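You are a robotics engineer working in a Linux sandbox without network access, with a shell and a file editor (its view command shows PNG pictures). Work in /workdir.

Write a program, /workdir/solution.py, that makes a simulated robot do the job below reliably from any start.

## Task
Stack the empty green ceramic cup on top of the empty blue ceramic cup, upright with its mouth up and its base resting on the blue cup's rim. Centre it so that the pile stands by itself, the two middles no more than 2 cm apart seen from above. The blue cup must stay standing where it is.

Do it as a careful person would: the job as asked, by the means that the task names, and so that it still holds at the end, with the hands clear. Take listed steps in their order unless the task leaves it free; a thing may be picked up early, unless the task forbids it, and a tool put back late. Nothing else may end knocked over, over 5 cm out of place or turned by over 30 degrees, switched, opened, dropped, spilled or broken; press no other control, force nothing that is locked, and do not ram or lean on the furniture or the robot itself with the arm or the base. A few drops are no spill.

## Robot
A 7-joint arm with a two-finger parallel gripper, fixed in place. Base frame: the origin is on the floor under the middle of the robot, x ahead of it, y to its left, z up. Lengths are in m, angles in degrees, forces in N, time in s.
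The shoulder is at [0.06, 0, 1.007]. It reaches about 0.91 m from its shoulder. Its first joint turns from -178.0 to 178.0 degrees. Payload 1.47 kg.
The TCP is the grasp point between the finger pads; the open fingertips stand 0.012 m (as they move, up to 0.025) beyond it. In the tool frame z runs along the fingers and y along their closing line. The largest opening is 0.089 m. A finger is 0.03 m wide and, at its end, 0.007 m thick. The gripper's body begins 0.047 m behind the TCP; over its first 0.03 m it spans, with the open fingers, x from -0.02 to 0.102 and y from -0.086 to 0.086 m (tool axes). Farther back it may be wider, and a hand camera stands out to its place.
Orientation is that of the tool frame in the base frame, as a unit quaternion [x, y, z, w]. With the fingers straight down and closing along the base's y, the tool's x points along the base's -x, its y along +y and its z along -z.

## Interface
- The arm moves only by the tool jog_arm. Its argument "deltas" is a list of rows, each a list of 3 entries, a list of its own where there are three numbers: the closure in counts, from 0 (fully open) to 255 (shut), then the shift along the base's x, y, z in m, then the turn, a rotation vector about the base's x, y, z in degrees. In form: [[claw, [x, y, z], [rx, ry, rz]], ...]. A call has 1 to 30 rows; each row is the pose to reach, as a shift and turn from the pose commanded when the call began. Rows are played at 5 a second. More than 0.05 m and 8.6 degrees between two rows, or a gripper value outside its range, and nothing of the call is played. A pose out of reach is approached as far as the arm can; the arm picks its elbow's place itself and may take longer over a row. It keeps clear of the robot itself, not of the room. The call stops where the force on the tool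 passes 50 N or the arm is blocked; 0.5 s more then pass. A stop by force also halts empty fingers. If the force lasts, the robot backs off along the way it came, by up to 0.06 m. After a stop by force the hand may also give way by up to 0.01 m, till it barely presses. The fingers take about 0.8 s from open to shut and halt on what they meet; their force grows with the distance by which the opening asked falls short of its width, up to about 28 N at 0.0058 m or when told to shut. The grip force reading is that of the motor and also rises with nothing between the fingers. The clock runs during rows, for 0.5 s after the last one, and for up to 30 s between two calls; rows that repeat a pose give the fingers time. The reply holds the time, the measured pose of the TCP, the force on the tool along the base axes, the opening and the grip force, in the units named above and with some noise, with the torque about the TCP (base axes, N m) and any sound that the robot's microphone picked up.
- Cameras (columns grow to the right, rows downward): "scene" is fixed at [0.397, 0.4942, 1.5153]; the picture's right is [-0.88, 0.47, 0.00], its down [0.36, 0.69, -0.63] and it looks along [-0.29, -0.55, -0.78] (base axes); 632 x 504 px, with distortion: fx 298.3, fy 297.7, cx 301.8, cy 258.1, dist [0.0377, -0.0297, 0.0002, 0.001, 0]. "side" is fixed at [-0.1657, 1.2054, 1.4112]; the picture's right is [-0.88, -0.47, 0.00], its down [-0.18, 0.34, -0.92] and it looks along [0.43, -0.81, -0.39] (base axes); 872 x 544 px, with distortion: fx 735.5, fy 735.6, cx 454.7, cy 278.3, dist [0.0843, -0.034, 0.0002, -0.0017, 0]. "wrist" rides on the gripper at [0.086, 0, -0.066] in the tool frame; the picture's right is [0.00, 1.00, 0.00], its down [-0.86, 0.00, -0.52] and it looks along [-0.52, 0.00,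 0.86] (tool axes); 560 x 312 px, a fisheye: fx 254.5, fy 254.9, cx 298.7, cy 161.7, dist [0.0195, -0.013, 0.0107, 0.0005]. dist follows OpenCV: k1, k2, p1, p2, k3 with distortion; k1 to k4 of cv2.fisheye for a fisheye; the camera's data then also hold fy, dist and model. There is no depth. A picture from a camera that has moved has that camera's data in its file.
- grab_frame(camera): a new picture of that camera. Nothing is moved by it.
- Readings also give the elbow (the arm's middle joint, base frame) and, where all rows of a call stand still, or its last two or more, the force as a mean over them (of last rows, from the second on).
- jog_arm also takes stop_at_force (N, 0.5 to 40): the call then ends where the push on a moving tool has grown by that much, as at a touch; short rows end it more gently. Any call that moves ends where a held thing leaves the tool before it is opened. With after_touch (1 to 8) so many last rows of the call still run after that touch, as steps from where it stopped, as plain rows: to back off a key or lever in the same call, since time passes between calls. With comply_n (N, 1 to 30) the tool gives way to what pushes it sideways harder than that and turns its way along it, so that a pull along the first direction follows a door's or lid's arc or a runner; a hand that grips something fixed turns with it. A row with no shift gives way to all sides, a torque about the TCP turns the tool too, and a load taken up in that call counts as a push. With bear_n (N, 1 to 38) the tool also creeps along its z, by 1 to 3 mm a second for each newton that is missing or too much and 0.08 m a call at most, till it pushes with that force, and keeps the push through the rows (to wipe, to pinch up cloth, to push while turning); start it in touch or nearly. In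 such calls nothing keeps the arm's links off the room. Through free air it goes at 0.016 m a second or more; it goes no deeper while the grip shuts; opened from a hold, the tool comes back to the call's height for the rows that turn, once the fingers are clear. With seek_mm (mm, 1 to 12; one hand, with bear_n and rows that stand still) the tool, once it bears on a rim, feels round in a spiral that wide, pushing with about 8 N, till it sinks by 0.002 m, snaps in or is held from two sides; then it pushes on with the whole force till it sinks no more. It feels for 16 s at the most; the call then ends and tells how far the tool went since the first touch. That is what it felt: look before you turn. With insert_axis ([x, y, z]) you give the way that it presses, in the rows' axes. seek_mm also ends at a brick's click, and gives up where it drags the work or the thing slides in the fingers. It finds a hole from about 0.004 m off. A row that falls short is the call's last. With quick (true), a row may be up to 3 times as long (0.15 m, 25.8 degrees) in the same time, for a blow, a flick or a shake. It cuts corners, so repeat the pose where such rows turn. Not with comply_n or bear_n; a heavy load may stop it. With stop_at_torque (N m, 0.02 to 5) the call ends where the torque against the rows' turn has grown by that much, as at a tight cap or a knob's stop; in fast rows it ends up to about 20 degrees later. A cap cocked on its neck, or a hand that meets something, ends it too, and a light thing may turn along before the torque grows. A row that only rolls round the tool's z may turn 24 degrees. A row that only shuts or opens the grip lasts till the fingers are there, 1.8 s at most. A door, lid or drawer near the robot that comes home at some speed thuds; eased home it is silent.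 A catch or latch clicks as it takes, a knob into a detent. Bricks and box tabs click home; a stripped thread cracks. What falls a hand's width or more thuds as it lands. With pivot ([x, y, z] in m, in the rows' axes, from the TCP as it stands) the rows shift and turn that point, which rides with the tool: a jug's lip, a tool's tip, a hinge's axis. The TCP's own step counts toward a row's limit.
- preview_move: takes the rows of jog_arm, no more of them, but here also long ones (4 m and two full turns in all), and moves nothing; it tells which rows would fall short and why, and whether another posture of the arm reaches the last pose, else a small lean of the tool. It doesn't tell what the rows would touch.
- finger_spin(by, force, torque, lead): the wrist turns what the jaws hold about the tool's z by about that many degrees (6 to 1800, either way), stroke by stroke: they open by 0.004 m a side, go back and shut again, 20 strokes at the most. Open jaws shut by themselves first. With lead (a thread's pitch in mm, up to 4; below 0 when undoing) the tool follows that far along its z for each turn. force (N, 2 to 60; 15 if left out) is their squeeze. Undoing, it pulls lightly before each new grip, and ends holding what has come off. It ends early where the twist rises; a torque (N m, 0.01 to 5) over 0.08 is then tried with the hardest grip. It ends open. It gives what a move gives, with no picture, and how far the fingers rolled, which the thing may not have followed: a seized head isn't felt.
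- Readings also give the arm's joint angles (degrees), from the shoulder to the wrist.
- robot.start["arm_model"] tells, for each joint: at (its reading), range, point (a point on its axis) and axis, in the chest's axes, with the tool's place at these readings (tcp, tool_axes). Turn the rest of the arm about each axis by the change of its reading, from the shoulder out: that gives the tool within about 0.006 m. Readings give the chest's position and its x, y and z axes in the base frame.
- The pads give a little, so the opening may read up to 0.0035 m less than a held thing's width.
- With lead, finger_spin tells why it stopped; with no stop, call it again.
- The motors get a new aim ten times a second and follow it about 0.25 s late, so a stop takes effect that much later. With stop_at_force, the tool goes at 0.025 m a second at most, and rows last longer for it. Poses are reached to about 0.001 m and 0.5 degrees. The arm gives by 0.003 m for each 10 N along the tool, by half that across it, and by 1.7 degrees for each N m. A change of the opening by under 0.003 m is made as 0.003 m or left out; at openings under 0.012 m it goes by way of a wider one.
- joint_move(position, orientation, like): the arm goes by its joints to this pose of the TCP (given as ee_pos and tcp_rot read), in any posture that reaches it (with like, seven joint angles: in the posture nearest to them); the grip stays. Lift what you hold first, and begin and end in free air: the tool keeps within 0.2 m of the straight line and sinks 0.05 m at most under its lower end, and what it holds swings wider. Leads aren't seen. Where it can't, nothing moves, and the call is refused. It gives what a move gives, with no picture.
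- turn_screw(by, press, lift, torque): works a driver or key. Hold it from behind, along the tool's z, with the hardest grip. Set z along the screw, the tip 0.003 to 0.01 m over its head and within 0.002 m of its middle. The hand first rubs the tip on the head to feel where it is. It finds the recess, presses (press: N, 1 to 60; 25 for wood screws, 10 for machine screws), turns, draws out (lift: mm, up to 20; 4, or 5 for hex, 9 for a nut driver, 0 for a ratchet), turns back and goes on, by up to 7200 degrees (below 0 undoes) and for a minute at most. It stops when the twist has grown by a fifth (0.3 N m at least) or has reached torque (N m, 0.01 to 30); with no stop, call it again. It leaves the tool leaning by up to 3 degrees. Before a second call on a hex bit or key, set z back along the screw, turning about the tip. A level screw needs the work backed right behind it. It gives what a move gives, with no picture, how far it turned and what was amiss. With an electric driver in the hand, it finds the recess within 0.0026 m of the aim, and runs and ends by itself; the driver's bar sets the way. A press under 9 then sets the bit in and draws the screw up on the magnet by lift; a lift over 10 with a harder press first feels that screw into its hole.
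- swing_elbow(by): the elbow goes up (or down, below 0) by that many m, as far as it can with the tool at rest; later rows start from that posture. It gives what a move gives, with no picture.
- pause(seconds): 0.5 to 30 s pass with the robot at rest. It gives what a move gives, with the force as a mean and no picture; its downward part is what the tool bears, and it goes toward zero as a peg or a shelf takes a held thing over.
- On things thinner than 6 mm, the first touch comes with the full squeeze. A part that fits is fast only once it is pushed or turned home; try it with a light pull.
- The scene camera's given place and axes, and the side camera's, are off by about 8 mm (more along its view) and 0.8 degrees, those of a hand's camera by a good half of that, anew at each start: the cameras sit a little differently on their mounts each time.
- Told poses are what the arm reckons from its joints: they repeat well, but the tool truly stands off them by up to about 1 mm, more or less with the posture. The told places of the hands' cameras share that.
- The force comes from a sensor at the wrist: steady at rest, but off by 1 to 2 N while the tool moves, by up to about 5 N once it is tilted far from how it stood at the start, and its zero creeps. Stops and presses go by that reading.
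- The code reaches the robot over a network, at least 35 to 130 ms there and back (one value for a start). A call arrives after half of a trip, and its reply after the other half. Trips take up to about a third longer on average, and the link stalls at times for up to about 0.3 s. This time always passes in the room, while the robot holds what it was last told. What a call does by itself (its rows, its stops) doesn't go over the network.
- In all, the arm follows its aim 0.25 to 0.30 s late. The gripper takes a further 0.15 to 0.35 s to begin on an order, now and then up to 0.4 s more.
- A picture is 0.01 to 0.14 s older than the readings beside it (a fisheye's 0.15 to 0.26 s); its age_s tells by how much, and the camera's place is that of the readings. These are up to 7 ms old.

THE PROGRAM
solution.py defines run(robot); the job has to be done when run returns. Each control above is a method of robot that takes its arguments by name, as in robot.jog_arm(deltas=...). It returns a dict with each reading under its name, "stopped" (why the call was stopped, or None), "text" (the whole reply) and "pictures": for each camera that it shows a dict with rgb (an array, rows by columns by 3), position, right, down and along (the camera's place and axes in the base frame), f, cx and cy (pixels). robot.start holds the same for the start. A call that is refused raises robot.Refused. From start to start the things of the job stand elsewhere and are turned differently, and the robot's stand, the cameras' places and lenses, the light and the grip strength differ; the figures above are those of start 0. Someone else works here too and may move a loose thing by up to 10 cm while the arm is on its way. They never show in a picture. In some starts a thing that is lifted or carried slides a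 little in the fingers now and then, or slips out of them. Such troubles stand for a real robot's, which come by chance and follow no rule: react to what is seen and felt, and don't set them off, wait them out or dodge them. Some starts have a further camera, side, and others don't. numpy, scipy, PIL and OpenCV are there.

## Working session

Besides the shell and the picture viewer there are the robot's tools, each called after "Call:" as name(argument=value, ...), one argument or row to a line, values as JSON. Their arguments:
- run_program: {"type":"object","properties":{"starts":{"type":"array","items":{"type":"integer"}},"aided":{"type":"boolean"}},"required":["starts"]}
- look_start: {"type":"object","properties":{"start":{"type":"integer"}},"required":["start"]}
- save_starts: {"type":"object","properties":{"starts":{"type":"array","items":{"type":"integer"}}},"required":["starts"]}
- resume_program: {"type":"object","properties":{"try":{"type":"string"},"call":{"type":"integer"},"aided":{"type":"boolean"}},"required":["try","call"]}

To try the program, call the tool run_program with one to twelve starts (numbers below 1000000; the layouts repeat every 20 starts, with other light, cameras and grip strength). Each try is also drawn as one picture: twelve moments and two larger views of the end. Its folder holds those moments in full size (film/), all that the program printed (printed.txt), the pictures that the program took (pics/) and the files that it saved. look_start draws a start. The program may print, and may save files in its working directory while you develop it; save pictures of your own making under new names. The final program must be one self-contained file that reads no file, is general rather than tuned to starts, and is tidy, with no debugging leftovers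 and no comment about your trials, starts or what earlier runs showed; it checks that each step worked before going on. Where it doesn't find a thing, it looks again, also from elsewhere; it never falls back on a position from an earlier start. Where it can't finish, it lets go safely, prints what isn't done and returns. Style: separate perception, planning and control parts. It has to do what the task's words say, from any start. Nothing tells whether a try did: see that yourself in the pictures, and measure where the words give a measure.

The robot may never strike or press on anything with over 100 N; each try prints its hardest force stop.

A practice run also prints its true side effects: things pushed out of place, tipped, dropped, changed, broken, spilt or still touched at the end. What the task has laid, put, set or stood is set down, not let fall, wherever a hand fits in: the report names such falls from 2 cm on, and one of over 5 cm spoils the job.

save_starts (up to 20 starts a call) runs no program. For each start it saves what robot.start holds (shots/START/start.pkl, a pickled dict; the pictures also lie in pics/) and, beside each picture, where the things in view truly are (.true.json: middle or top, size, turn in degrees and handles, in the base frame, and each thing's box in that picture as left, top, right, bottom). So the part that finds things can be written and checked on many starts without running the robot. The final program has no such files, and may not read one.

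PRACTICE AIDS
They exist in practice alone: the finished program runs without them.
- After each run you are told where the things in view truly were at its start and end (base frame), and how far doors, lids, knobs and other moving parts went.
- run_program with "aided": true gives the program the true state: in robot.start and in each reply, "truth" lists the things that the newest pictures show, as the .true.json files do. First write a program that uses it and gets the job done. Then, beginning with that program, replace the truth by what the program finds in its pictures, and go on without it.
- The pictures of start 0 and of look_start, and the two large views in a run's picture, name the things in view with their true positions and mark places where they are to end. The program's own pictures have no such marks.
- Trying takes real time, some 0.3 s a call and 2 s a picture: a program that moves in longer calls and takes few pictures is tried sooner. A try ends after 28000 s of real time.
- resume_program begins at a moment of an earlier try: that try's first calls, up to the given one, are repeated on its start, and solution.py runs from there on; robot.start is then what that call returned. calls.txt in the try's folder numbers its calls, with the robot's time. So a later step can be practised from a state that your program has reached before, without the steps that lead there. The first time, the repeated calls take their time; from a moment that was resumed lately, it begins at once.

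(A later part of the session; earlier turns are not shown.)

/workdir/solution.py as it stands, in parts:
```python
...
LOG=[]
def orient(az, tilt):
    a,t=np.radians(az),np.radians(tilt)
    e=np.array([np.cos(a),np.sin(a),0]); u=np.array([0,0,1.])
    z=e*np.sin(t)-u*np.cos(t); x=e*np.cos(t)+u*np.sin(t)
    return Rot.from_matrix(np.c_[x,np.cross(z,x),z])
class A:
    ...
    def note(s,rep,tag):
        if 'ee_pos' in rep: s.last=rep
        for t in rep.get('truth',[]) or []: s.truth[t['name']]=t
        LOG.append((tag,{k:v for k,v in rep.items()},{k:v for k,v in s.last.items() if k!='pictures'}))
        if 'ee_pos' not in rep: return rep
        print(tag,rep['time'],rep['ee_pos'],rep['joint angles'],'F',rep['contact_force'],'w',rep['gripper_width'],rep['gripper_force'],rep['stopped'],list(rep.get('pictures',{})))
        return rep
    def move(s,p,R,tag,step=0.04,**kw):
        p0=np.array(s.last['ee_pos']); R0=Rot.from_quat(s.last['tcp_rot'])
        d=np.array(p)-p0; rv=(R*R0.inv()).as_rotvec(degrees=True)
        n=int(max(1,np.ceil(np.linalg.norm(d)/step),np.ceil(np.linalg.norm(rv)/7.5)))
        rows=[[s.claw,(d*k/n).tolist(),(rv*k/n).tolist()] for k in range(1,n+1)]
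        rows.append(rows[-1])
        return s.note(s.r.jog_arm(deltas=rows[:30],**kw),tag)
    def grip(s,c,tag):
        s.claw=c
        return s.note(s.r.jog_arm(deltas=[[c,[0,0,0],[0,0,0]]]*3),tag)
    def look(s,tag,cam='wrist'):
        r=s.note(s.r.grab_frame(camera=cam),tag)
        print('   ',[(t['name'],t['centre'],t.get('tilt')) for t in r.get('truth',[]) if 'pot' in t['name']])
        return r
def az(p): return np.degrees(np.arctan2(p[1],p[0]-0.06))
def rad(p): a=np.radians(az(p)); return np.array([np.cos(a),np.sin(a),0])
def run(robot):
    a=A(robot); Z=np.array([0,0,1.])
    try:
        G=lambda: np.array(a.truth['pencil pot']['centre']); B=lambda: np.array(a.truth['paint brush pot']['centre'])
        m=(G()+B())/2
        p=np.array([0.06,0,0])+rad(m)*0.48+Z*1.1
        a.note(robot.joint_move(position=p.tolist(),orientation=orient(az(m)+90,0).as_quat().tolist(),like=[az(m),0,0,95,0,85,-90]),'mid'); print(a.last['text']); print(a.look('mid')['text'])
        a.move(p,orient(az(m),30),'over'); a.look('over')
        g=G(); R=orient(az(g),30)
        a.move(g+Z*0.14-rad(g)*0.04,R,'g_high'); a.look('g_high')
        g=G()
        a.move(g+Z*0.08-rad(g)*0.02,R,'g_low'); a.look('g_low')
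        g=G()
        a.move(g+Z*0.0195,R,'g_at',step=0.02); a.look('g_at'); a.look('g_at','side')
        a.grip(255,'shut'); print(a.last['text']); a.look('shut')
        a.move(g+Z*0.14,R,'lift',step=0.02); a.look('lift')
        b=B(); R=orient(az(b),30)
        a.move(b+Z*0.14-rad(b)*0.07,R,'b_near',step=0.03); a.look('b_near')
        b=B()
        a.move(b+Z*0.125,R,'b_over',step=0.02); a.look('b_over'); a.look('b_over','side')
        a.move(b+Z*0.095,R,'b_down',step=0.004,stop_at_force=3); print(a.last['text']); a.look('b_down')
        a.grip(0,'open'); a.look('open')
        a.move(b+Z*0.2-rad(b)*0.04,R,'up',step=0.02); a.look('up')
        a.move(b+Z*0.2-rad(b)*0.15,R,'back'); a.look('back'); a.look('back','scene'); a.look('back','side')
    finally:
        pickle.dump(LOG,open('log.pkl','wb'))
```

View /workdir/runs/004_start6/film.png

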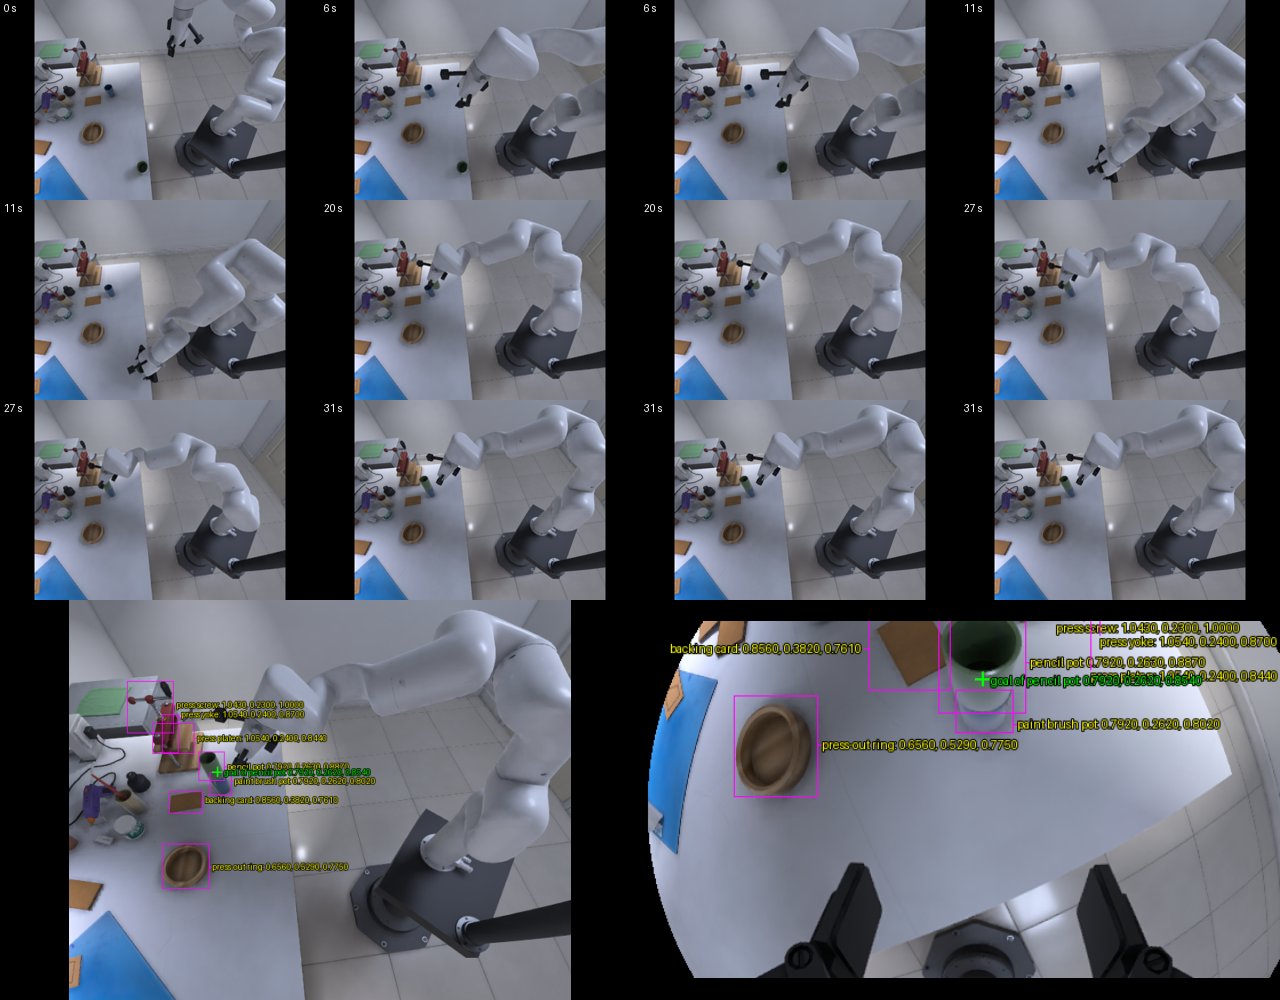

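```bash
cd /workdir; ls runs/004_start6 runs/004_start6/pics; cat runs/004_start6/printed.txt | cut -c1-200 | grep -v '^    ' | head -70; cat > dev/mont.py <<'E'
import sys,glob,cv2,numpy as np,os
def mont(files,out,cols=3,w=560,h=312):
    ims=[]
    for f in files:
        im=cv2.imread(f); s=min(w/im.shape[1],h/im.shape[0]); im=cv2.resize(im,None,fx=s,fy=s,interpolation=cv2.INTER_AREA)
        t=np.zeros((h,w,3),np.uint8); t[:im.shape[0],:im.shape[1]]=im
        cv2.putText(t,os.path.basename(f),(5,18),0,0.55,(0,0,255),2); ims.append(t)
    while len(ims)%cols: ims.append(ims[0]*0)
    cv2.imwrite(out,np.vstack([np.hstack(ims[i:i+cols]) for i in range(0,len(ims),cols)]))
if __name__=='__main__':
    mont(sorted(glob.glob(sys.argv[1]+'/pics/*'+(sys.argv[2] if len(sys.argv)>2 else '')+'.png')),'/tmp/m.png')
E
python3 dev/mont.py runs/004_start6 wrist
```

```text
runs/004_start6:
calls.txt
film
film.png
log.pkl
pics
printed.txt
solution.py

runs/004_start6/pics:
000_scene.json
000_scene.png
000_side.json
000_side.png
000_wrist.json
000_wrist.png
002_wrist.json
002_wrist.png
005_wrist.json
005_wrist.png
007_wrist.json
007_wrist.png
009_wrist.json
009_wrist.png
012_wrist.json
012_wrist.png
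013_side.json
013_side.png
015_wrist.json
015_wrist.png
017_wrist.json
017_wrist.png
020_wrist.json
020_wrist.png
022_wrist.json
022_wrist.png
023_side.json
023_side.png
025_wrist.json
025_wrist.png
028_wrist.json
028_wrist.png
030_wrist.json
030_wrist.png
032_wrist.json
032_wrist.png
033_scene.json
033_scene.png
034_side.json
034_side.png
start 0.0 [0.4629, -0.0077, 1.1308] [101.3, -55.4, -54.4, 99.4, -46.3, 112.3, -138.6] F [0.0, 0.0, 0.0] w 0.0888 0.1 None ['scene', 'wrist', 'side']
mid 2.2 [0.44, 0.294, 1.0995] [42.4, 0.9, -4.7, 94.1, 0.0, 85.1, -90.0] F [0.1, -0.1, 0.2] w 0.0888 0.1 None []
time: 2.2
ee_pos: [0.44, 0.294, 1.0995]
tcp_rot: [0.441, 0.898, -0.001, 0.0]
contact_force: [0.1, -0.1, 0.2]
moment: [0.02, 0.01, -0.01]
gripper_width: 0.0888
gripper_force: 0.1
joint angles: [42.4, 0.9, -4.7, 94.1, 0.0, 85.1, -90.0]
elbow: [0.1052, 0.035, 1.2991]
chest position: [-0.0, 0.0001, 1.0069]
chest axes: [[1.0, 0.0, 0.0], [0.0, 1.0, 0.0], [0.0, 0.0, 1.0]]
taken
over 5.8 [0.4384, 0.2938, 1.1007] [28.2, -22.2, 8.4, 128.2, 5.4, 43.8, -4.1] F [-0.3, 0.0, 0.2] w 0.0888 0.1 None []
g_high 8.2 [0.2759, 0.4503, 0.9414] [42.2, -8.2, 23.0, 142.4, 8.6, 15.5, -6.1] F [0.0, 0.2, 0.1] w 0.0888 0.0 None []
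g_low 9.6 [0.2842, 0.4681, 0.8825] [39.8, 4.1, 23.2, 141.7, -9.8, 4.4, 8.0] F [0.3, 0.0, 0.0] w 0.0888 0.0 None []
g_at 11.4 [0.2936, 0.4862, 0.8212] [56.8, 16.9, 2.6, 136.7, -28.9, -4.2, 23.9] F [-0.2, -0.1, 0.1] w 0.0888 0.1 None []
shut 13.7 [0.2933, 0.4861, 0.8215] [56.9, 16.8, 2.5, 136.8, -28.9, -4.2, 24.0] F [-0.4, 0.1, 0.1] w 0.054 27.1 None []
time: 13.7
ee_pos: [0.2933, 0.4861, 0.8215]
tcp_rot: [0.817, 0.515, 0.22, -0.139]
contact_force: [-0.4, 0.1, 0.1]
mean force: [-0.24, 0.05, 0.1]
moment: [-0.01, -0.04, -0.01]
gripper_width: 0.054
gripper_force: 27.1
joint angles: [56.9, 16.8, 2.5, 136.8, -28.9, -4.2, 24.0]
elbow: [0.1318, 0.1138, 1.2721]
joints allow a turn about the tool's z of: [230.0, -240.0]
chest position: [-0.0, 0.0001, 1.0069]
chest axes: [[1.0, 0.0, 0.0], [0.0, 1.0, 0.0], [0.0, 0.0, 1.0]]
lift 16.1 [0.2926, 0.4857, 0.9425] [35.0, -0.8, 29.5, 134.8, 1.4, 15.7, -1.2] F [0.1, 0.3, -1.6] w 0.054 27.4 None []
b_near 20.5 [0.7268, 0.2379, 0.9417] [16.2, 29.4, 4.0, 93.2, -3.6, 27.9, 2.3] F [0.1, -0.2, -2.1] w 0.0532 26.0 None []
b_over 22.4 [0.7917, 0.2622, 0.9259] [17.4, 45.2, 3.5, 69.8, -4.2, 35.0, 2.3] F [0.2, 0.2, -1.6] w 0.0532 25.9 None []
b_down 24.9 [0.7923, 0.2625, 0.9074] [17.2, 46.5, 3.7, 70.9, -4.1, 32.6, 1.7] F [0.5, 0.5, 0.4] w 0.0532 25.7 stopped in row 8: the force on the tool changed by as much as was asked; the commanded pos
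time: 24.9
ee_pos: [0.7923, 0.2625, 0.9074]
tcp_rot: [0.951, 0.169, 0.256, -0.045]
contact_force: [0.5, 0.5, 0.4]
moment: [-0.01, 0.06, -0.03]
gripper_width: 0.0532
gripper_force: 25.7
joint angles: [17.2, 46.5, 3.7, 70.9, -4.1, 32.6, 1.7]
elbow: [0.2958, 0.0772, 1.1708]
joints allow a turn about the tool's z of: [200.0, -200.0]
chest position: [-0.0, 0.0001, 1.0069]
chest axes: [[1.0, 0.0, 0.0], [0.0, 1.0, 0.0], [0.0, 0.0, 1.0]]
stopped in row 8: the force on the tool changed by as much as was asked; the commanded pose now lies on the row's line, as far along as the tool got
open 26.8 [0.7923, 0.2625, 0.9074] [17.2, 46.5, 3.7, 70.9, -4.1, 32.6, 1.7] F [0.1, 0.1, 0.1] w 0.0888 0.0 None []
up 29.0 [0.7541, 0.2482, 1.0019] [16.6, 32.1, 4.2, 79.0, -3.6, 38.9, 2.1] F [0.0, 0.0, 0.0] w 0.0888 0.2 None []
back 30.6 [0.6506, 0.2119, 1.0015] [14.7, 10.4, 5.2, 110.3, -1.6, 29.4, 1.2] F [-0.2, -0.4, -0.5] w 0.0888 0.1 None []
```

View /tmp/m.png

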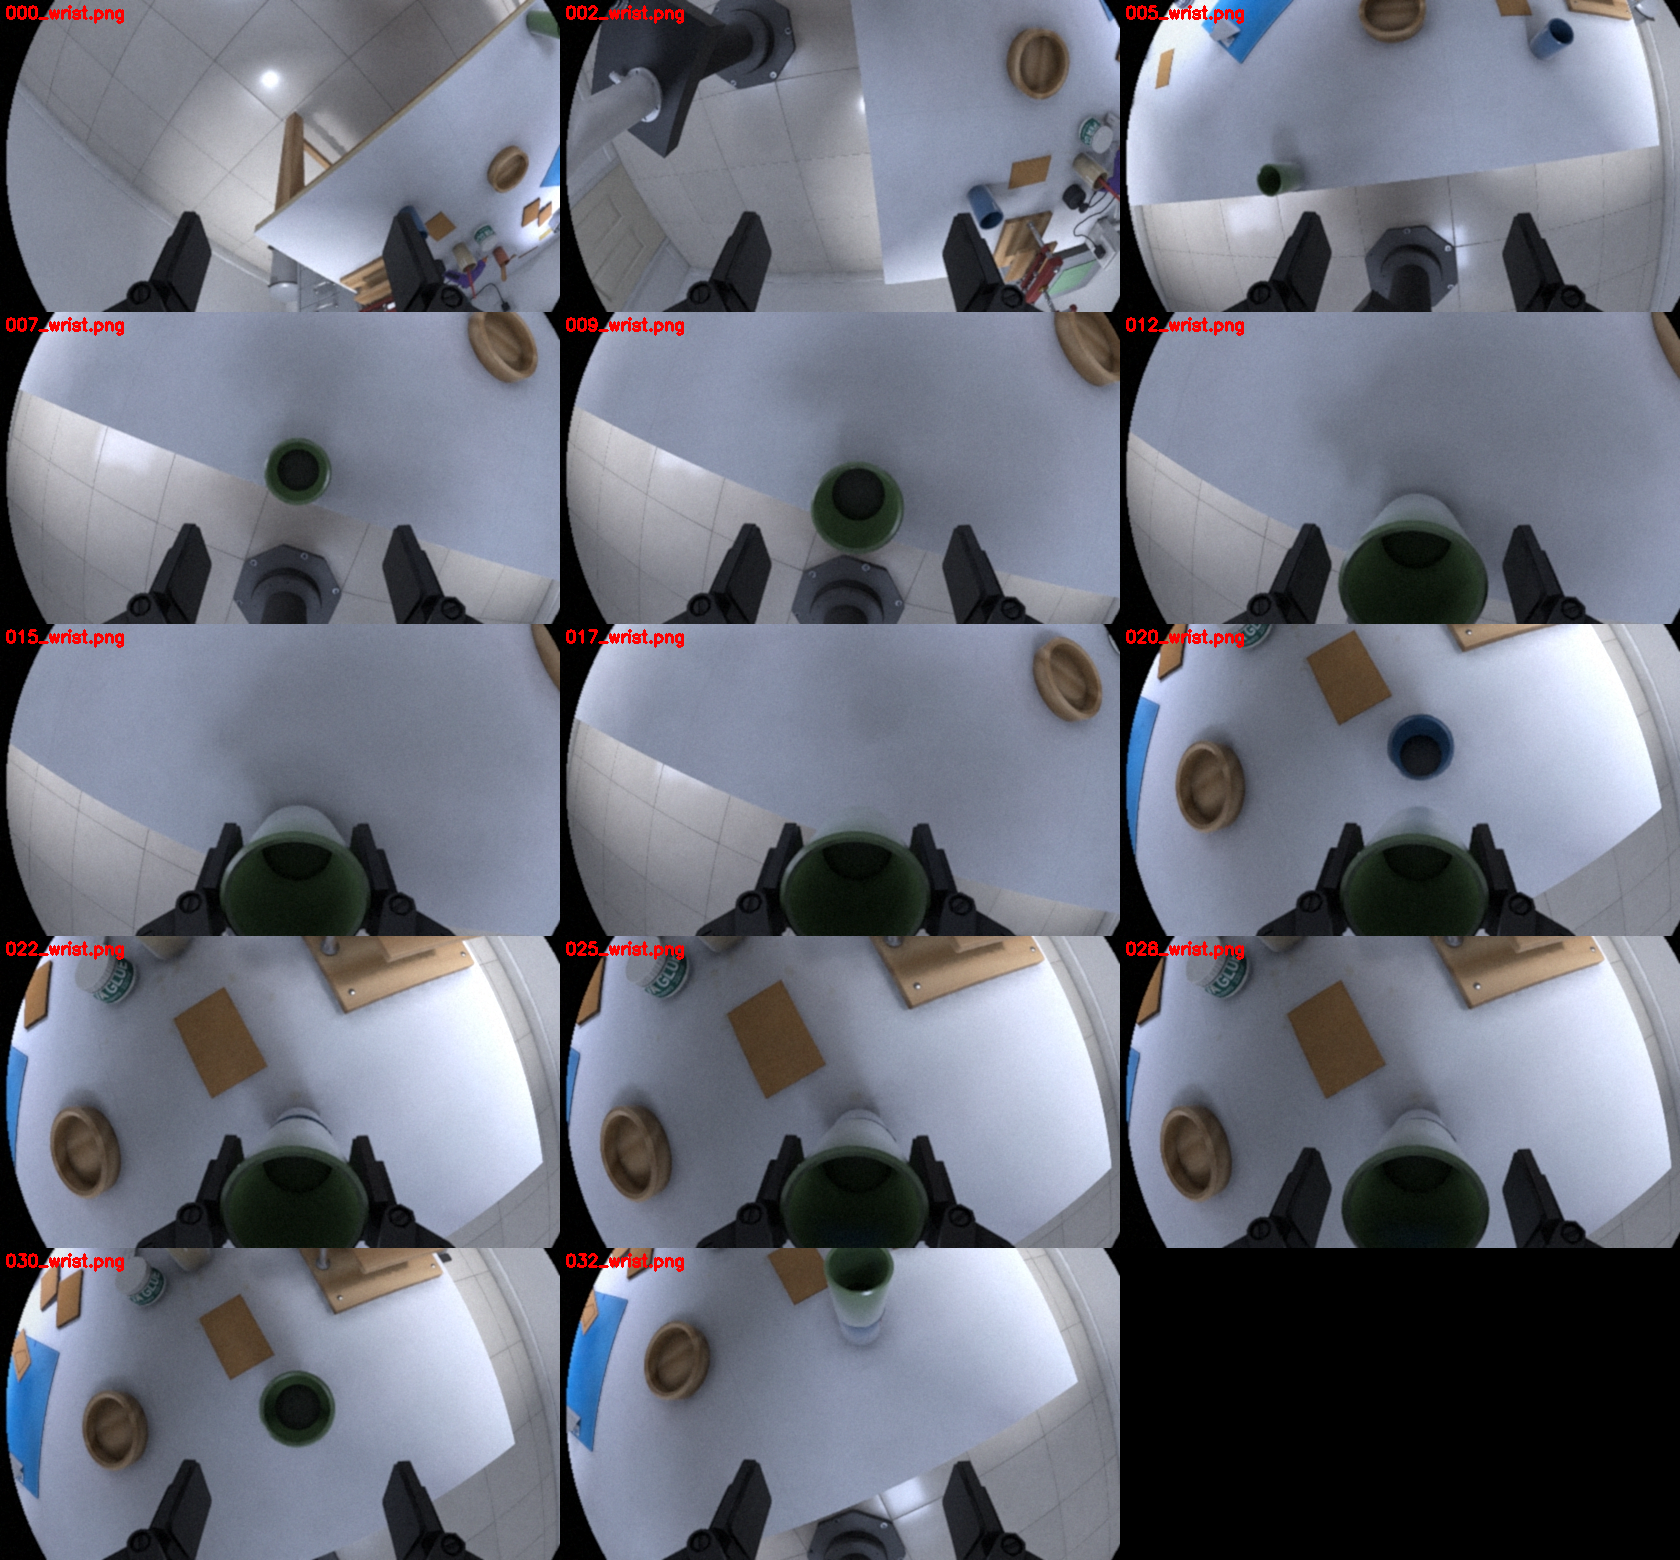

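```bash
cd /workdir; python3 - <<'E'
s=open('solution.py').read()
s=s[:s.index('def run(robot)')]
s=s.replace("        print(tag,rep['time']","        if rep['stopped']: print(tag,rep['time']").replace("        print('   ',[(t","        if 0: print('   ',[(t")
s+='''
def run(robot):
    a=A(robot); Z=np.array([0,0,1.])
    try:
        G=lambda: np.array(a.truth['pencil pot']['centre']); B=lambda: np.array(a.truth['paint brush pot']['centre'])
        def cam_at(c,R): return np.array(c)-R.apply([0.086,0,-0.066])
        m=(G()+B())/2
        p=np.array([0.06,0,0])+rad(m)*0.52+Z*1.1
        a.note(robot.joint_move(position=p.tolist(),orientation=orient(az(m),30).as_quat().tolist(),like=[az(m),-10,0,115,0,45,0]),'over'); a.look('over')
        g=G(); R=orient(az(g),30)
        a.move(cam_at(g+Z*0.24,R),R,'g_high'); a.look('g_high')
        g=G(); R2=orient(az(g)+75,30)
        a.move(cam_at(g+Z*0.24,R2),R2,'g_yaw'); a.look('g_yaw')
        g=G()
        a.move(cam_at(g+Z*0.19,R),R,'g_low'); a.look('g_low')
        g=G()
        a.move(g+Z*0.08,R,'g_pre',step=0.02); a.look('g_pre')
        g=G()
        a.move(g+Z*0.0195,R,'g_at',step=0.02); a.look('g_at')
        a.grip(255,'shut'); a.look('shut')
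        a.move(g+Z*0.14,R,'lift',step=0.02); a.look('lift')
        b=B(); R=orient(az(b),30)
        a.move(b+Z*0.14-rad(b)*0.05,R,'b_near',step=0.03); a.look('b_near')
        b=B()
        a.move(b+Z*0.125,R,'b_over',step=0.02); a.look('b_over')
        if a.last['gripper_width']>0.04:
            a.move(b+Z*0.095,R,'b_down',step=0.004,stop_at_force=3); a.look('b_down')
            a.grip(0,'open'); a.look('open')
        a.move(b+Z*0.2-rad(b)*0.04,R,'up',step=0.02); a.look('up')
        a.move(b+Z*0.2-rad(b)*0.12,orient(az(b),65),'back'); a.look('back'); a.look('back','scene')
    finally:
        pickle.dump(LOG,open('log.pkl','wb'))
'''
open('solution.py','w').write(s)
E
cp solution.py dev/gather.py
```

```text
(no output)
```

Call:
run_program(
  starts=[1,2,3,4,5,7,8,9,10,11,12,13],
  aided=true,
)

```text
start 1: the program ran to its end; ended at 32 s after 29 calls; force stops 0; side effects: none; picture: runs/005_start1/film.png
truly, at the start (base frame, m): pencil pot middle [0.35, 0.465, 0.802], turned -3.0 degrees; paint brush pot middle [0.587, 0.32, 0.802], turned 2.0 degrees; press-out ring middle [0.621, 0.494, 0.775], turned -45.0 degrees
truly, at the end (base frame, m): pencil pot middle [0.587, 0.319, 0.887], turned -30.0 degrees; paint brush pot middle [0.587, 0.32, 0.802], turned 2.0 degrees; press-out ring middle [0.621, 0.494, 0.775], turned -45.0 degrees; backing card middle [0.82, 0.347, 0.761], turned -41.0 degrees
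truly, parts that move: board clip turns from 0 (shut) to 28 (open) degrees: -0 at the start, -0 to -0 on the way, -0 at the end; press screw turns from 0 (shut) to 1800 (open) degrees: 0 at the start, 0 to 0 on the way, 0 at the end; press yoke slides from 0 (shut) to 60 (open) mm: 0 at the start, 0 to 0 on the way, 0 at the end; press platen slides from 0 (shut) to 14 (open) mm: -0 at the start, -0 to -0 on the way, -0 at the end
b_down 25.9 [0.5874, 0.3205, 0.9071] [45.4, 16.9, -13.8, 119.2, 12.0, 14.4, -8.6] F [-0.4, 0.4, -0.3] w 0.054 27.8 stopped in row 8: the force on the tool changed by as much as was asked; the commanded pose now lies on the row's line, as far along as the tool got []

start 2: the program ran to its end; ended at 30 s after 25 calls; force stops 0; side effects: none; picture: runs/005_start2/film.png
truly, at the start (base frame, m): pencil pot middle [0.328, 0.58, 0.802], turned -132.0 degrees; paint brush pot middle [0.433, 0.279, 0.802], turned -136.0 degrees; press-out ring middle [0.585, 0.458, 0.775], turned -45.0 degrees
truly, at the end (base frame, m): pencil pot middle [0.329, 0.58, 0.802], turned -136.0 degrees; paint brush pot middle [0.433, 0.279, 0.802], turned -136.0 degrees; press-out ring middle [0.585, 0.458, 0.775], turned -45.0 degrees
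truly, parts that move: board clip turns from 0 (shut) to 28 (open) degrees: -0 at the start, -0 to -0 on the way, -0 at the end
lift 19.8 [0.3269, 0.5798, 0.9053] [68.6, 20.1, -3.3, 114.1, 3.3, 15.9, -2.5] F [-0.1, 0.7, -0.4] w 0.0 2.7 stopped in row 5: the held thing left the tool; the commanded pose is now the measured one []

start 3: the program ran to its end; ended at 31 s after 29 calls; force stops 0; side effects: none; picture: runs/005_start3/film.png
truly, at the start (base frame, m): pencil pot middle [0.523, 0.365, 0.802], turned -46.0 degrees; paint brush pot middle [0.535, 0.183, 0.802], turned 38.0 degrees
truly, at the end (base frame, m): pencil pot middle [0.534, 0.183, 0.887], turned -62.0 degrees; paint brush pot middle [0.535, 0.183, 0.802], turned 38.0 degrees
b_down 24.5 [0.5343, 0.1829, 0.9062] [23.9, -1.5, -2.9, 142.8, -0.9, 8.8, 1.0] F [0.1, 0.7, -0.4] w 0.0535 25.8 stopped in row 8: the force on the tool changed by as much as was asked; the commanded pose now lies on the row's line, as far along as the tool got []

start 4: the program ran to its end; ended at 34 s after 29 calls; force stops 0; side effects: none; picture: runs/005_start4/film.png
truly, at the start (base frame, m): pencil pot middle [0.387, 0.543, 0.802], turned 86.0 degrees; paint brush pot middle [0.739, 0.261, 0.802], turned 84.0 degrees
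truly, at the end (base frame, m): pencil pot middle [0.739, 0.261, 0.887], turned 45.0 degrees; paint brush pot middle [0.739, 0.261, 0.802], turned 84.0 degrees; backing card middle [0.82, 0.347, 0.761], turned -41.0 degrees; press-out ring middle [0.621, 0.494, 0.775], turned -45.0 degrees; press screw middle [1.008, 0.195, 1.0], turned to 0.0 degrees (shut 0.0, open 1800.0); press yoke middle [1.018, 0.205, 0.87], slid to 0.0 (shut 0.0, open 0.06); press platen middle [1.018, 0.205, 0.844], slid to -0.0 (shut 0.0, open 0.014); glue jar lid middle [0.855, 0.524, 0.817], turned -35.0 degrees; glue brush middle [0.944, 0.472, 0.848], turned 105.0 degrees; glue jar middle [0.855, 0.524, 0.79], turned -35.0 degrees; glue brush pot middle [0.926, 0.467, 0.802], turned -45.0 degrees
truly, parts that move: board clip turns from 0 (shut) to 28 (open) degrees: -0 at the start, -0 to -0 on the way, -0 at the end; press screw turns from 0 (shut) to 1800 (open) degrees: 0 at the start, 0 to 0 on the way, 0 at the end; press yoke slides from 0 (shut) to 60 (open) mm: 0 at the start, 0 to 0 on the way, 0 at the end; press platen slides from 0 (shut) to 14 (open) mm: -0 at the start, -0 to -0 on the way, -0 at the end; glue gun switch slides from 0 (shut) to 7 (open) mm: 0 at the start, 0 to 0 on the way, 0 at the end; hot-melt stick slides from 0 (shut) to 64 (open) mm: 0 at the start, 0 to 0 on the way, 0 at the end; glue gun trigger turns from 0 (shut) to 16 (open) degrees: -0 at the start, -0 to -0 on the way, -0 at the end
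b_down 28.1 [0.7389, 0.2613, 0.907] [29.6, 36.0, -10.3, 89.1, 12.2, 25.7, -8.0] F [-0.4, 0.0, 0.8] w 0.0529 27.1 stopped in row 7: the force on the tool changed by as much as was asked; the commanded pose now lies on the row's line, as far along as the tool got []

start 5: the program ran to its end; ended at 32 s after 29 calls; force stops 0; side effects: none; picture: runs/005_start5/film.png
truly, at the start (base frame, m): pencil pot middle [0.515, 0.34, 0.802], turned 114.0 degrees; paint brush pot middle [0.655, 0.177, 0.802], turned -167.0 degrees; press-out ring middle [0.656, 0.529, 0.775], turned -45.0 degrees
truly, at the end (base frame, m): pencil pot middle [0.656, 0.177, 0.887], turned 94.0 degrees; paint brush pot middle [0.656, 0.177, 0.802], turned -167.0 degrees
truly, parts that move: press screw turns from 0 (shut) to 1800 (open) degrees: 0 at the start, 0 to 0 on the way, 0 at the end; press yoke slides from 0 (shut) to 60 (open) mm: 0 at the start, 0 to 0 on the way, 0 at the end; press platen slides from 0 (shut) to 14 (open) mm: -0 at the start, -0 to -0 on the way, -0 at the end
b_down 25.8 [0.6557, 0.1768, 0.9068] [28.5, 17.5, -11.8, 118.0, 10.4, 15.1, -7.4] F [0.6, 0.1, -0.2] w 0.0529 24.8 stopped in row 8: the force on the tool changed by as much as was asked; the commanded pose now lies on the row's line, as far along as the tool got []

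start 7: the program ran to its end; ended at 35 s after 29 calls; force stops 0; side effects: none; picture: runs/005_start7/film.png
truly, at the start (base frame, m): pencil pot middle [0.175, 0.484, 0.802], turned -10.0 degrees; paint brush pot middle [0.631, 0.315, 0.802], turned 167.0 degrees
truly, at the end (base frame, m): pencil pot middle [0.632, 0.314, 0.887], turned -59.0 degrees; paint brush pot middle [0.631, 0.315, 0.802], turned 167.0 degrees; press-out ring middle [0.585, 0.458, 0.775], turned -45.0 degrees; backing card middle [0.785, 0.311, 0.761], turned -41.0 degrees; glue jar lid middle [0.82, 0.488, 0.817], turned -35.0 degrees; glue jar middle [0.82, 0.488, 0.79], turned -35.0 degrees; glue brush middle [0.909, 0.437, 0.848], turned 105.0 degrees
truly, parts that move: board clip turns from 0 (shut) to 28 (open) degrees: -0 at the start, -0 to -0 on the way, -0 at the end; press screw turns from 0 (shut) to 1800 (open) degrees: 0 at the start, 0 to 0 on the way, 0 at the end; press yoke slides from 0 (shut) to 60 (open) mm: 0 at the start, 0 to 0 on the way, 0 at the end; press platen slides from 0 (shut) to 14 (open) mm: -0 at the start, -0 to -0 on the way, -0 at the end; glue gun switch slides from 0 (shut) to 7 (open) mm: 0 at the start, 0 to 0 on the way, 0 at the end; glue gun trigger turns from 0 (shut) to 16 (open) degrees: -0 at the start, -0 to -0 on the way, -0 at the end
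b_down 28.1 [0.6311, 0.3147, 0.9062] [37.1, 22.4, -8.3, 110.7, 7.5, 17.2, -5.2] F [0.3, 0.3, 0.7] w 0.054 21.6 stopped in row 8: the force on the tool changed by as much as was asked; the commanded pose now lies on the row's line, as far along as the tool got []

start 8: the program ran to its end; ended at 34 s after 29 calls; force stops 0; side effects: none; picture: runs/005_start8/film.png
truly, at the start (base frame, m): pencil pot middle [0.372, 0.427, 0.802], turned -89.0 degrees; paint brush pot middle [0.616, 0.164, 0.802], turned 123.0 degrees; press-out ring middle [0.621, 0.494, 0.775], turned -45.0 degrees
truly, at the end (base frame, m): pencil pot middle [0.615, 0.164, 0.887], turned -135.0 degrees; paint brush pot middle [0.616, 0.164, 0.802], turned 123.0 degrees; press-out ring middle [0.621, 0.494, 0.775], turned -45.0 degrees
truly, parts that move: board clip turns from 0 (shut) to 28 (open) degrees: -0 at the start, -0 to -0 on the way, -0 at the end; press screw turns from 0 (shut) to 1800 (open) degrees: 0 at the start, 0 to 0 on the way, 0 at the end; press yoke slides from 0 (shut) to 60 (open) mm: 0 at the start, 0 to 0 on the way, 0 at the end; press platen slides from 0 (shut) to 14 (open) mm: -0 at the start, -0 to -0 on the way, -0 at the end
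b_down 27.1 [0.6161, 0.1642, 0.9083] [29.8, 10.5, -12.9, 127.8, 7.1, 11.7, -5.0] F [-0.4, -0.3, -0.1] w 0.0529 24.8 stopped in row 7: the force on the tool changed by as much as was asked; the commanded pose now lies on the row's line, as far along as the tool got []

start 9: the program ran to its end; ended at 32 s after 29 calls; force stops 0; side effects: none; picture: runs/005_start9/film.png
truly, at the start (base frame, m): pencil pot middle [0.394, 0.343, 0.802], turned -68.0 degrees; paint brush pot middle [0.647, 0.093, 0.802], turned 115.0 degrees
truly, at the end (base frame, m): pencil pot middle [0.647, 0.093, 0.887], turned -105.0 degrees; paint brush pot middle [0.647, 0.093, 0.802], turned 115.0 degrees; backing card middle [0.785, 0.311, 0.761], turned -41.0 degrees
truly, parts that move: press screw turns from 0 (shut) to 1800 (open) degrees: 0 at the start, 0 to 0 on the way, 0 at the end; press yoke slides from 0 (shut) to 60 (open) mm: 0 at the start, 0 to 0 on the way, 0 at the end; press platen slides from 0 (shut) to 14 (open) mm: -0 at the start, -0 to -0 on the way, -0 at the end
b_down 25.6 [0.6476, 0.0921, 0.9061] [17.9, 13.0, -8.7, 124.4, 6.9, 12.7, -5.4] F [0.0, -0.6, 0.5] w 0.0539 24.2 stopped in row 8: the force on the tool changed by as much as was asked; the commanded pose now lies on the row's line, as far along as the tool got []

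start 10: the program ran to its end; ended at 34 s after 29 calls; force stops 0; side effects: none; picture: runs/005_start10/film.png
truly, at the start (base frame, m): pencil pot middle [0.32, 0.507, 0.802], turned -44.0 degrees; paint brush pot middle [0.765, 0.104, 0.802], turned -165.0 degrees; press-out ring middle [0.656, 0.458, 0.775], turned -45.0 degrees
truly, at the end (base frame, m): pencil pot middle [0.766, 0.104, 0.887], turned -98.0 degrees; paint brush pot middle [0.765, 0.104, 0.802], turned -165.0 degrees; backing card middle [0.855, 0.311, 0.761], turned -41.0 degrees; press screw middle [1.043, 0.16, 1.0], turned to 0.0 degrees (shut 0.0, open 1800.0); press yoke middle [1.054, 0.17, 0.87], slid to 0.0 (shut 0.0, open 0.06); press-out ring middle [0.656, 0.458, 0.775], turned -45.0 degrees; press platen middle [1.054, 0.17, 0.844], slid to -0.0 (shut 0.0, open 0.014)
truly, parts that move: board clip turns from 0 (shut) to 28 (open) degrees: -0 at the start, -0 to -0 on the way, -0 at the end; press screw turns from 0 (shut) to 1800 (open) degrees: 0 at the start, 0 to 0 on the way, 0 at the end; press yoke slides from 0 (shut) to 60 (open) mm: 0 at the start, 0 to 0 on the way, 0 at the end; press platen slides from 0 (shut) to 14 (open) mm: -0 at the start, -0 to -0 on the way, -0 at the end
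b_down 27.9 [0.7654, 0.1041, 0.9067] [23.6, 34.3, -17.8, 93.0, 20.2, 25.1, -13.2] F [0.5, -0.2, -0.8] w 0.053 27.9 stopped in row 8: the force on the tool changed by as much as was asked; the commanded pose now lies on the row's line, as far along as the tool got []

start 11: the program ran to its end; ended at 33 s after 29 calls; force stops 0; side effects: none; picture: runs/005_start11/film.png
truly, at the start (base frame, m): pencil pot middle [0.341, 0.407, 0.802], turned 174.0 degrees; paint brush pot middle [0.699, 0.319, 0.802], turned 99.0 degrees
truly, at the end (base frame, m): pencil pot middle [0.7, 0.32, 0.887], turned 146.0 degrees; paint brush pot middle [0.699, 0.319, 0.802], turned 99.0 degrees; press-out ring middle [0.656, 0.458, 0.775], turned -45.0 degrees; backing card middle [0.855, 0.311, 0.761], turned -41.0 degrees; glue jar lid middle [0.891, 0.488, 0.817], turned -35.0 degrees; glue jar middle [0.891, 0.488, 0.79], turned -35.0 degrees
truly, parts that move: board clip turns from 0 (shut) to 28 (open) degrees: -0 at the start, -0 to -0 on the way, -0 at the end; press screw turns from 0 (shut) to 1800 (open) degrees: 0 at the start, 0 to 0 on the way, 0 at the end; press platen slides from 0 (shut) to 14 (open) mm: -0 at the start, -0 to -0 on the way, -0 at the end; press yoke slides from 0 (shut) to 60 (open) mm: 0 at the start, 0 to 0 on the way, 0 at the end; glue gun trigger turns from 0 (shut) to 16 (open) degrees: -0 at the start, -0 to -0 on the way, -0 at the end; glue gun switch slides from 0 (shut) to 7 (open) mm: 0 at the start, 0 to 0 on the way, 0 at the end
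b_down 26.6 [0.6996, 0.3194, 0.9067] [31.9, 33.3, -6.2, 93.4, 7.4, 23.5, -5.0] F [-0.5, -0.5, -0.3] w 0.0541 27.9 stopped in row 7: the force on the tool changed by as much as was asked; the commanded pose now lies on the row's line, as far along as the tool got []

start 12: the program ran to its end; ended at 31 s after 29 calls; force stops 0; side effects: none; picture: runs/005_start12/film.png
truly, at the start (base frame, m): pencil pot middle [0.354, 0.513, 0.802], turned -64.0 degrees; paint brush pot middle [0.413, 0.249, 0.802], turned 51.0 degrees; press-out ring middle [0.585, 0.458, 0.775], turned -45.0 degrees
truly, at the end (base frame, m): pencil pot middle [0.413, 0.249, 0.887], turned -89.0 degrees; paint brush pot middle [0.413, 0.249, 0.802], turned 51.0 degrees; press-out ring middle [0.585, 0.458, 0.775], turned -45.0 degrees
truly, parts that move: board clip turns from 0 (shut) to 28 (open) degrees: -0 at the start, -0 to -0 on the way, -0 at the end
b_down 25.4 [0.4135, 0.249, 0.9066] [47.7, -16.3, -15.5, 157.2, -16.7, 8.8, 11.9] F [0.1, -0.5, 1.1] w 0.0532 27.9 stopped in row 8: the force on the tool changed by as much as was asked; the commanded pose now lies on the row's line, as far along as the tool got []

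start 13: the program ran to its end; ended at 33 s after 29 calls; force stops 0; side effects: none; picture: runs/005_start13/film.png
truly, at the start (base frame, m): pencil pot middle [0.322, 0.4, 0.802], turned -65.0 degrees; paint brush pot middle [0.499, 0.209, 0.802], turned -95.0 degrees
truly, at the end (base frame, m): pencil pot middle [0.499, 0.208, 0.887], turned -96.0 degrees; paint brush pot middle [0.499, 0.209, 0.802], turned -95.0 degrees
truly, parts that move: board clip turns from 0 (shut) to 28 (open) degrees: -0 at the start, -0 to -0 on the way, -0 at the end
b_down 26.2 [0.4994, 0.2087, 0.9067] [33.2, -5.5, -8.2, 147.1, -1.6, 8.5, 0.9] F [-0.7, 0.3, 0.8] w 0.0536 28.0 stopped in row 8: the force on the tool changed by as much as was asked; the commanded pose now lies on the row's line, as far along as the tool got []
```

```bash
cd /workdir; cat > dev/inhand.py <<'E'
import pickle,glob,sys,numpy as np
for d in sorted(glob.glob(sys.argv[1]),key=lambda x:int(x.split('start')[-1])):
    L=pickle.load(open(d+'/log.pkl','rb')); out=[]; prev={}
    for tag,rep,last in L:
        th={t['name']:t for t in rep.get('truth',[]) or []}
        if not rep.get('pictures'): continue
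        g=th.get('pencil pot')
        for n in ('pencil pot','paint brush pot','press-out ring'):
            if n in th and (n!='pencil pot' or tag in('start','over','g_high','g_yaw','g_low','g_pre','g_at')):
                if n in prev and np.linalg.norm(np.subtract(th[n]['centre'],prev[n]))>0.003: out.append(f'**MOVED {n} at {tag} by {np.round(np.subtract(th[n]["centre"],prev[n]),3)}')
                prev[n]=th[n]['centre']
        if tag in('shut','lift','b_near','b_over','b_down') and g:
            out.append(f"{tag}:{np.round((np.array(g['centre'])-last['ee_pos'])*1000).astype(int).tolist()}t{g['tilt']} w{last['gripper_width']*1000:.1f}")
    print(d.split('start')[-1],' '.join(out))
E
python3 dev/inhand.py 'runs/005_*'; python3 dev/mont.py runs/005_start2 wrist; cat runs/005_start2/calls.txt | cut -c1-150 | sed -n 14,20p
```

```text
1 shut:[0, 0, -19]t0 w54.0 lift:[0, -1, -19]t0 w54.0 b_near:[-1, 0, -20]t0 w54.0 b_over:[0, -1, -19]t1 w54.0 b_down:[0, -1, -19]t0 w54.0
2 shut:[0, 0, -19]t0 w53.5 lift:[2, 0, -103]t0 w0.0 b_near:[-64, 331, -140]t0 w0.0 b_over:[-104, 301, -125]t0 w0.0
3 **MOVED pencil pot at g_low by [-0.02  -0.081  0.   ] shut:[0, 0, -18]t0 w53.5 lift:[-1, 0, -19]t0 w53.5 b_near:[-1, 0, -18]t0 w53.5 b_over:[-1, 0, -19]t0 w53.5 b_down:[0, 0, -18]t0 w53.5
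4 **MOVED pencil pot at g_low by [-0.018  0.09   0.   ] shut:[0, 0, -19]t0 w52.9 lift:[0, 0, -19]t0 w52.9 b_near:[-1, 1, -20]t0 w52.9 b_over:[-1, 0, -20]t0 w52.9 b_down:[0, 0, -19]t0 w52.9
5 shut:[0, 0, -19]t0 w52.9 lift:[1, 0, -19]t0 w52.9 b_near:[1, 1, -19]t0 w52.9 b_over:[1, 0, -20]t0 w52.9 b_down:[0, 0, -19]t0 w52.9
7 shut:[1, 1, -18]t0 w54.0 lift:[1, 0, -19]t1 w54.0 b_near:[1, 0, -19]t0 w54.0 b_over:[1, -1, -19]t0 w54.0 b_down:[1, -1, -18]t0 w54.0
8 shut:[0, 0, -19]t0 w54.0 lift:[-1, -1, -20]t0 w53.7 b_near:[-2, -1, -21]t0 w53.2 b_over:[-1, 0, -20]t0 w53.2 b_down:[-1, 0, -20]t0 w52.9
9 **MOVED pencil pot at g_low by [ 0.003 -0.063  0.   ] shut:[0, 0, -18]t0 w53.9 lift:[0, 0, -18]t0 w53.9 b_near:[0, 0, -19]t0 w53.9 b_over:[0, 0, -18]t0 w53.9 b_down:[0, 0, -18]t0 w53.9
10 shut:[0, 0, -19]t0 w53.0 lift:[0, 1, -20]t0 w53.0 b_near:[0, 1, -19]t0 w53.0 b_over:[1, 1, -19]t0 w53.0 b_down:[1, 0, -19]t0 w53.0
11 shut:[0, 0, -18]t0 w54.1 lift:[0, 0, -19]t0 w54.1 b_near:[0, 0, -19]t0 w54.1 b_over:[0, 1, -19]t0 w54.1 b_down:[0, 1, -19]t0 w54.1
12 shut:[1, 0, -19]t0 w53.2 lift:[0, 0, -19]t1 w53.2 b_near:[1, 0, -19]t1 w53.2 b_over:[1, 0, -19]t0 w53.2 b_down:[1, 0, -19]t0 w53.2
13 **MOVED pencil pot at g_low by [0.053 0.034 0.   ] shut:[0, 0, -19]t0 w53.6 lift:[1, 0, -20]t0 w53.6 b_near:[0, 0, -19]t0 w53.6 b_over:[-1, 0, -19]t0 w53.6 b_down:[0, -1, -19]t0 w53.6
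14 17.8 s grab_frame
15 19.8 s jog_arm
16 19.9 s grab_frame
17 23.2 s jog_arm
18 23.4 s grab_frame
19 24.9 s jog_arm
20 25.0 s grab_frame
```

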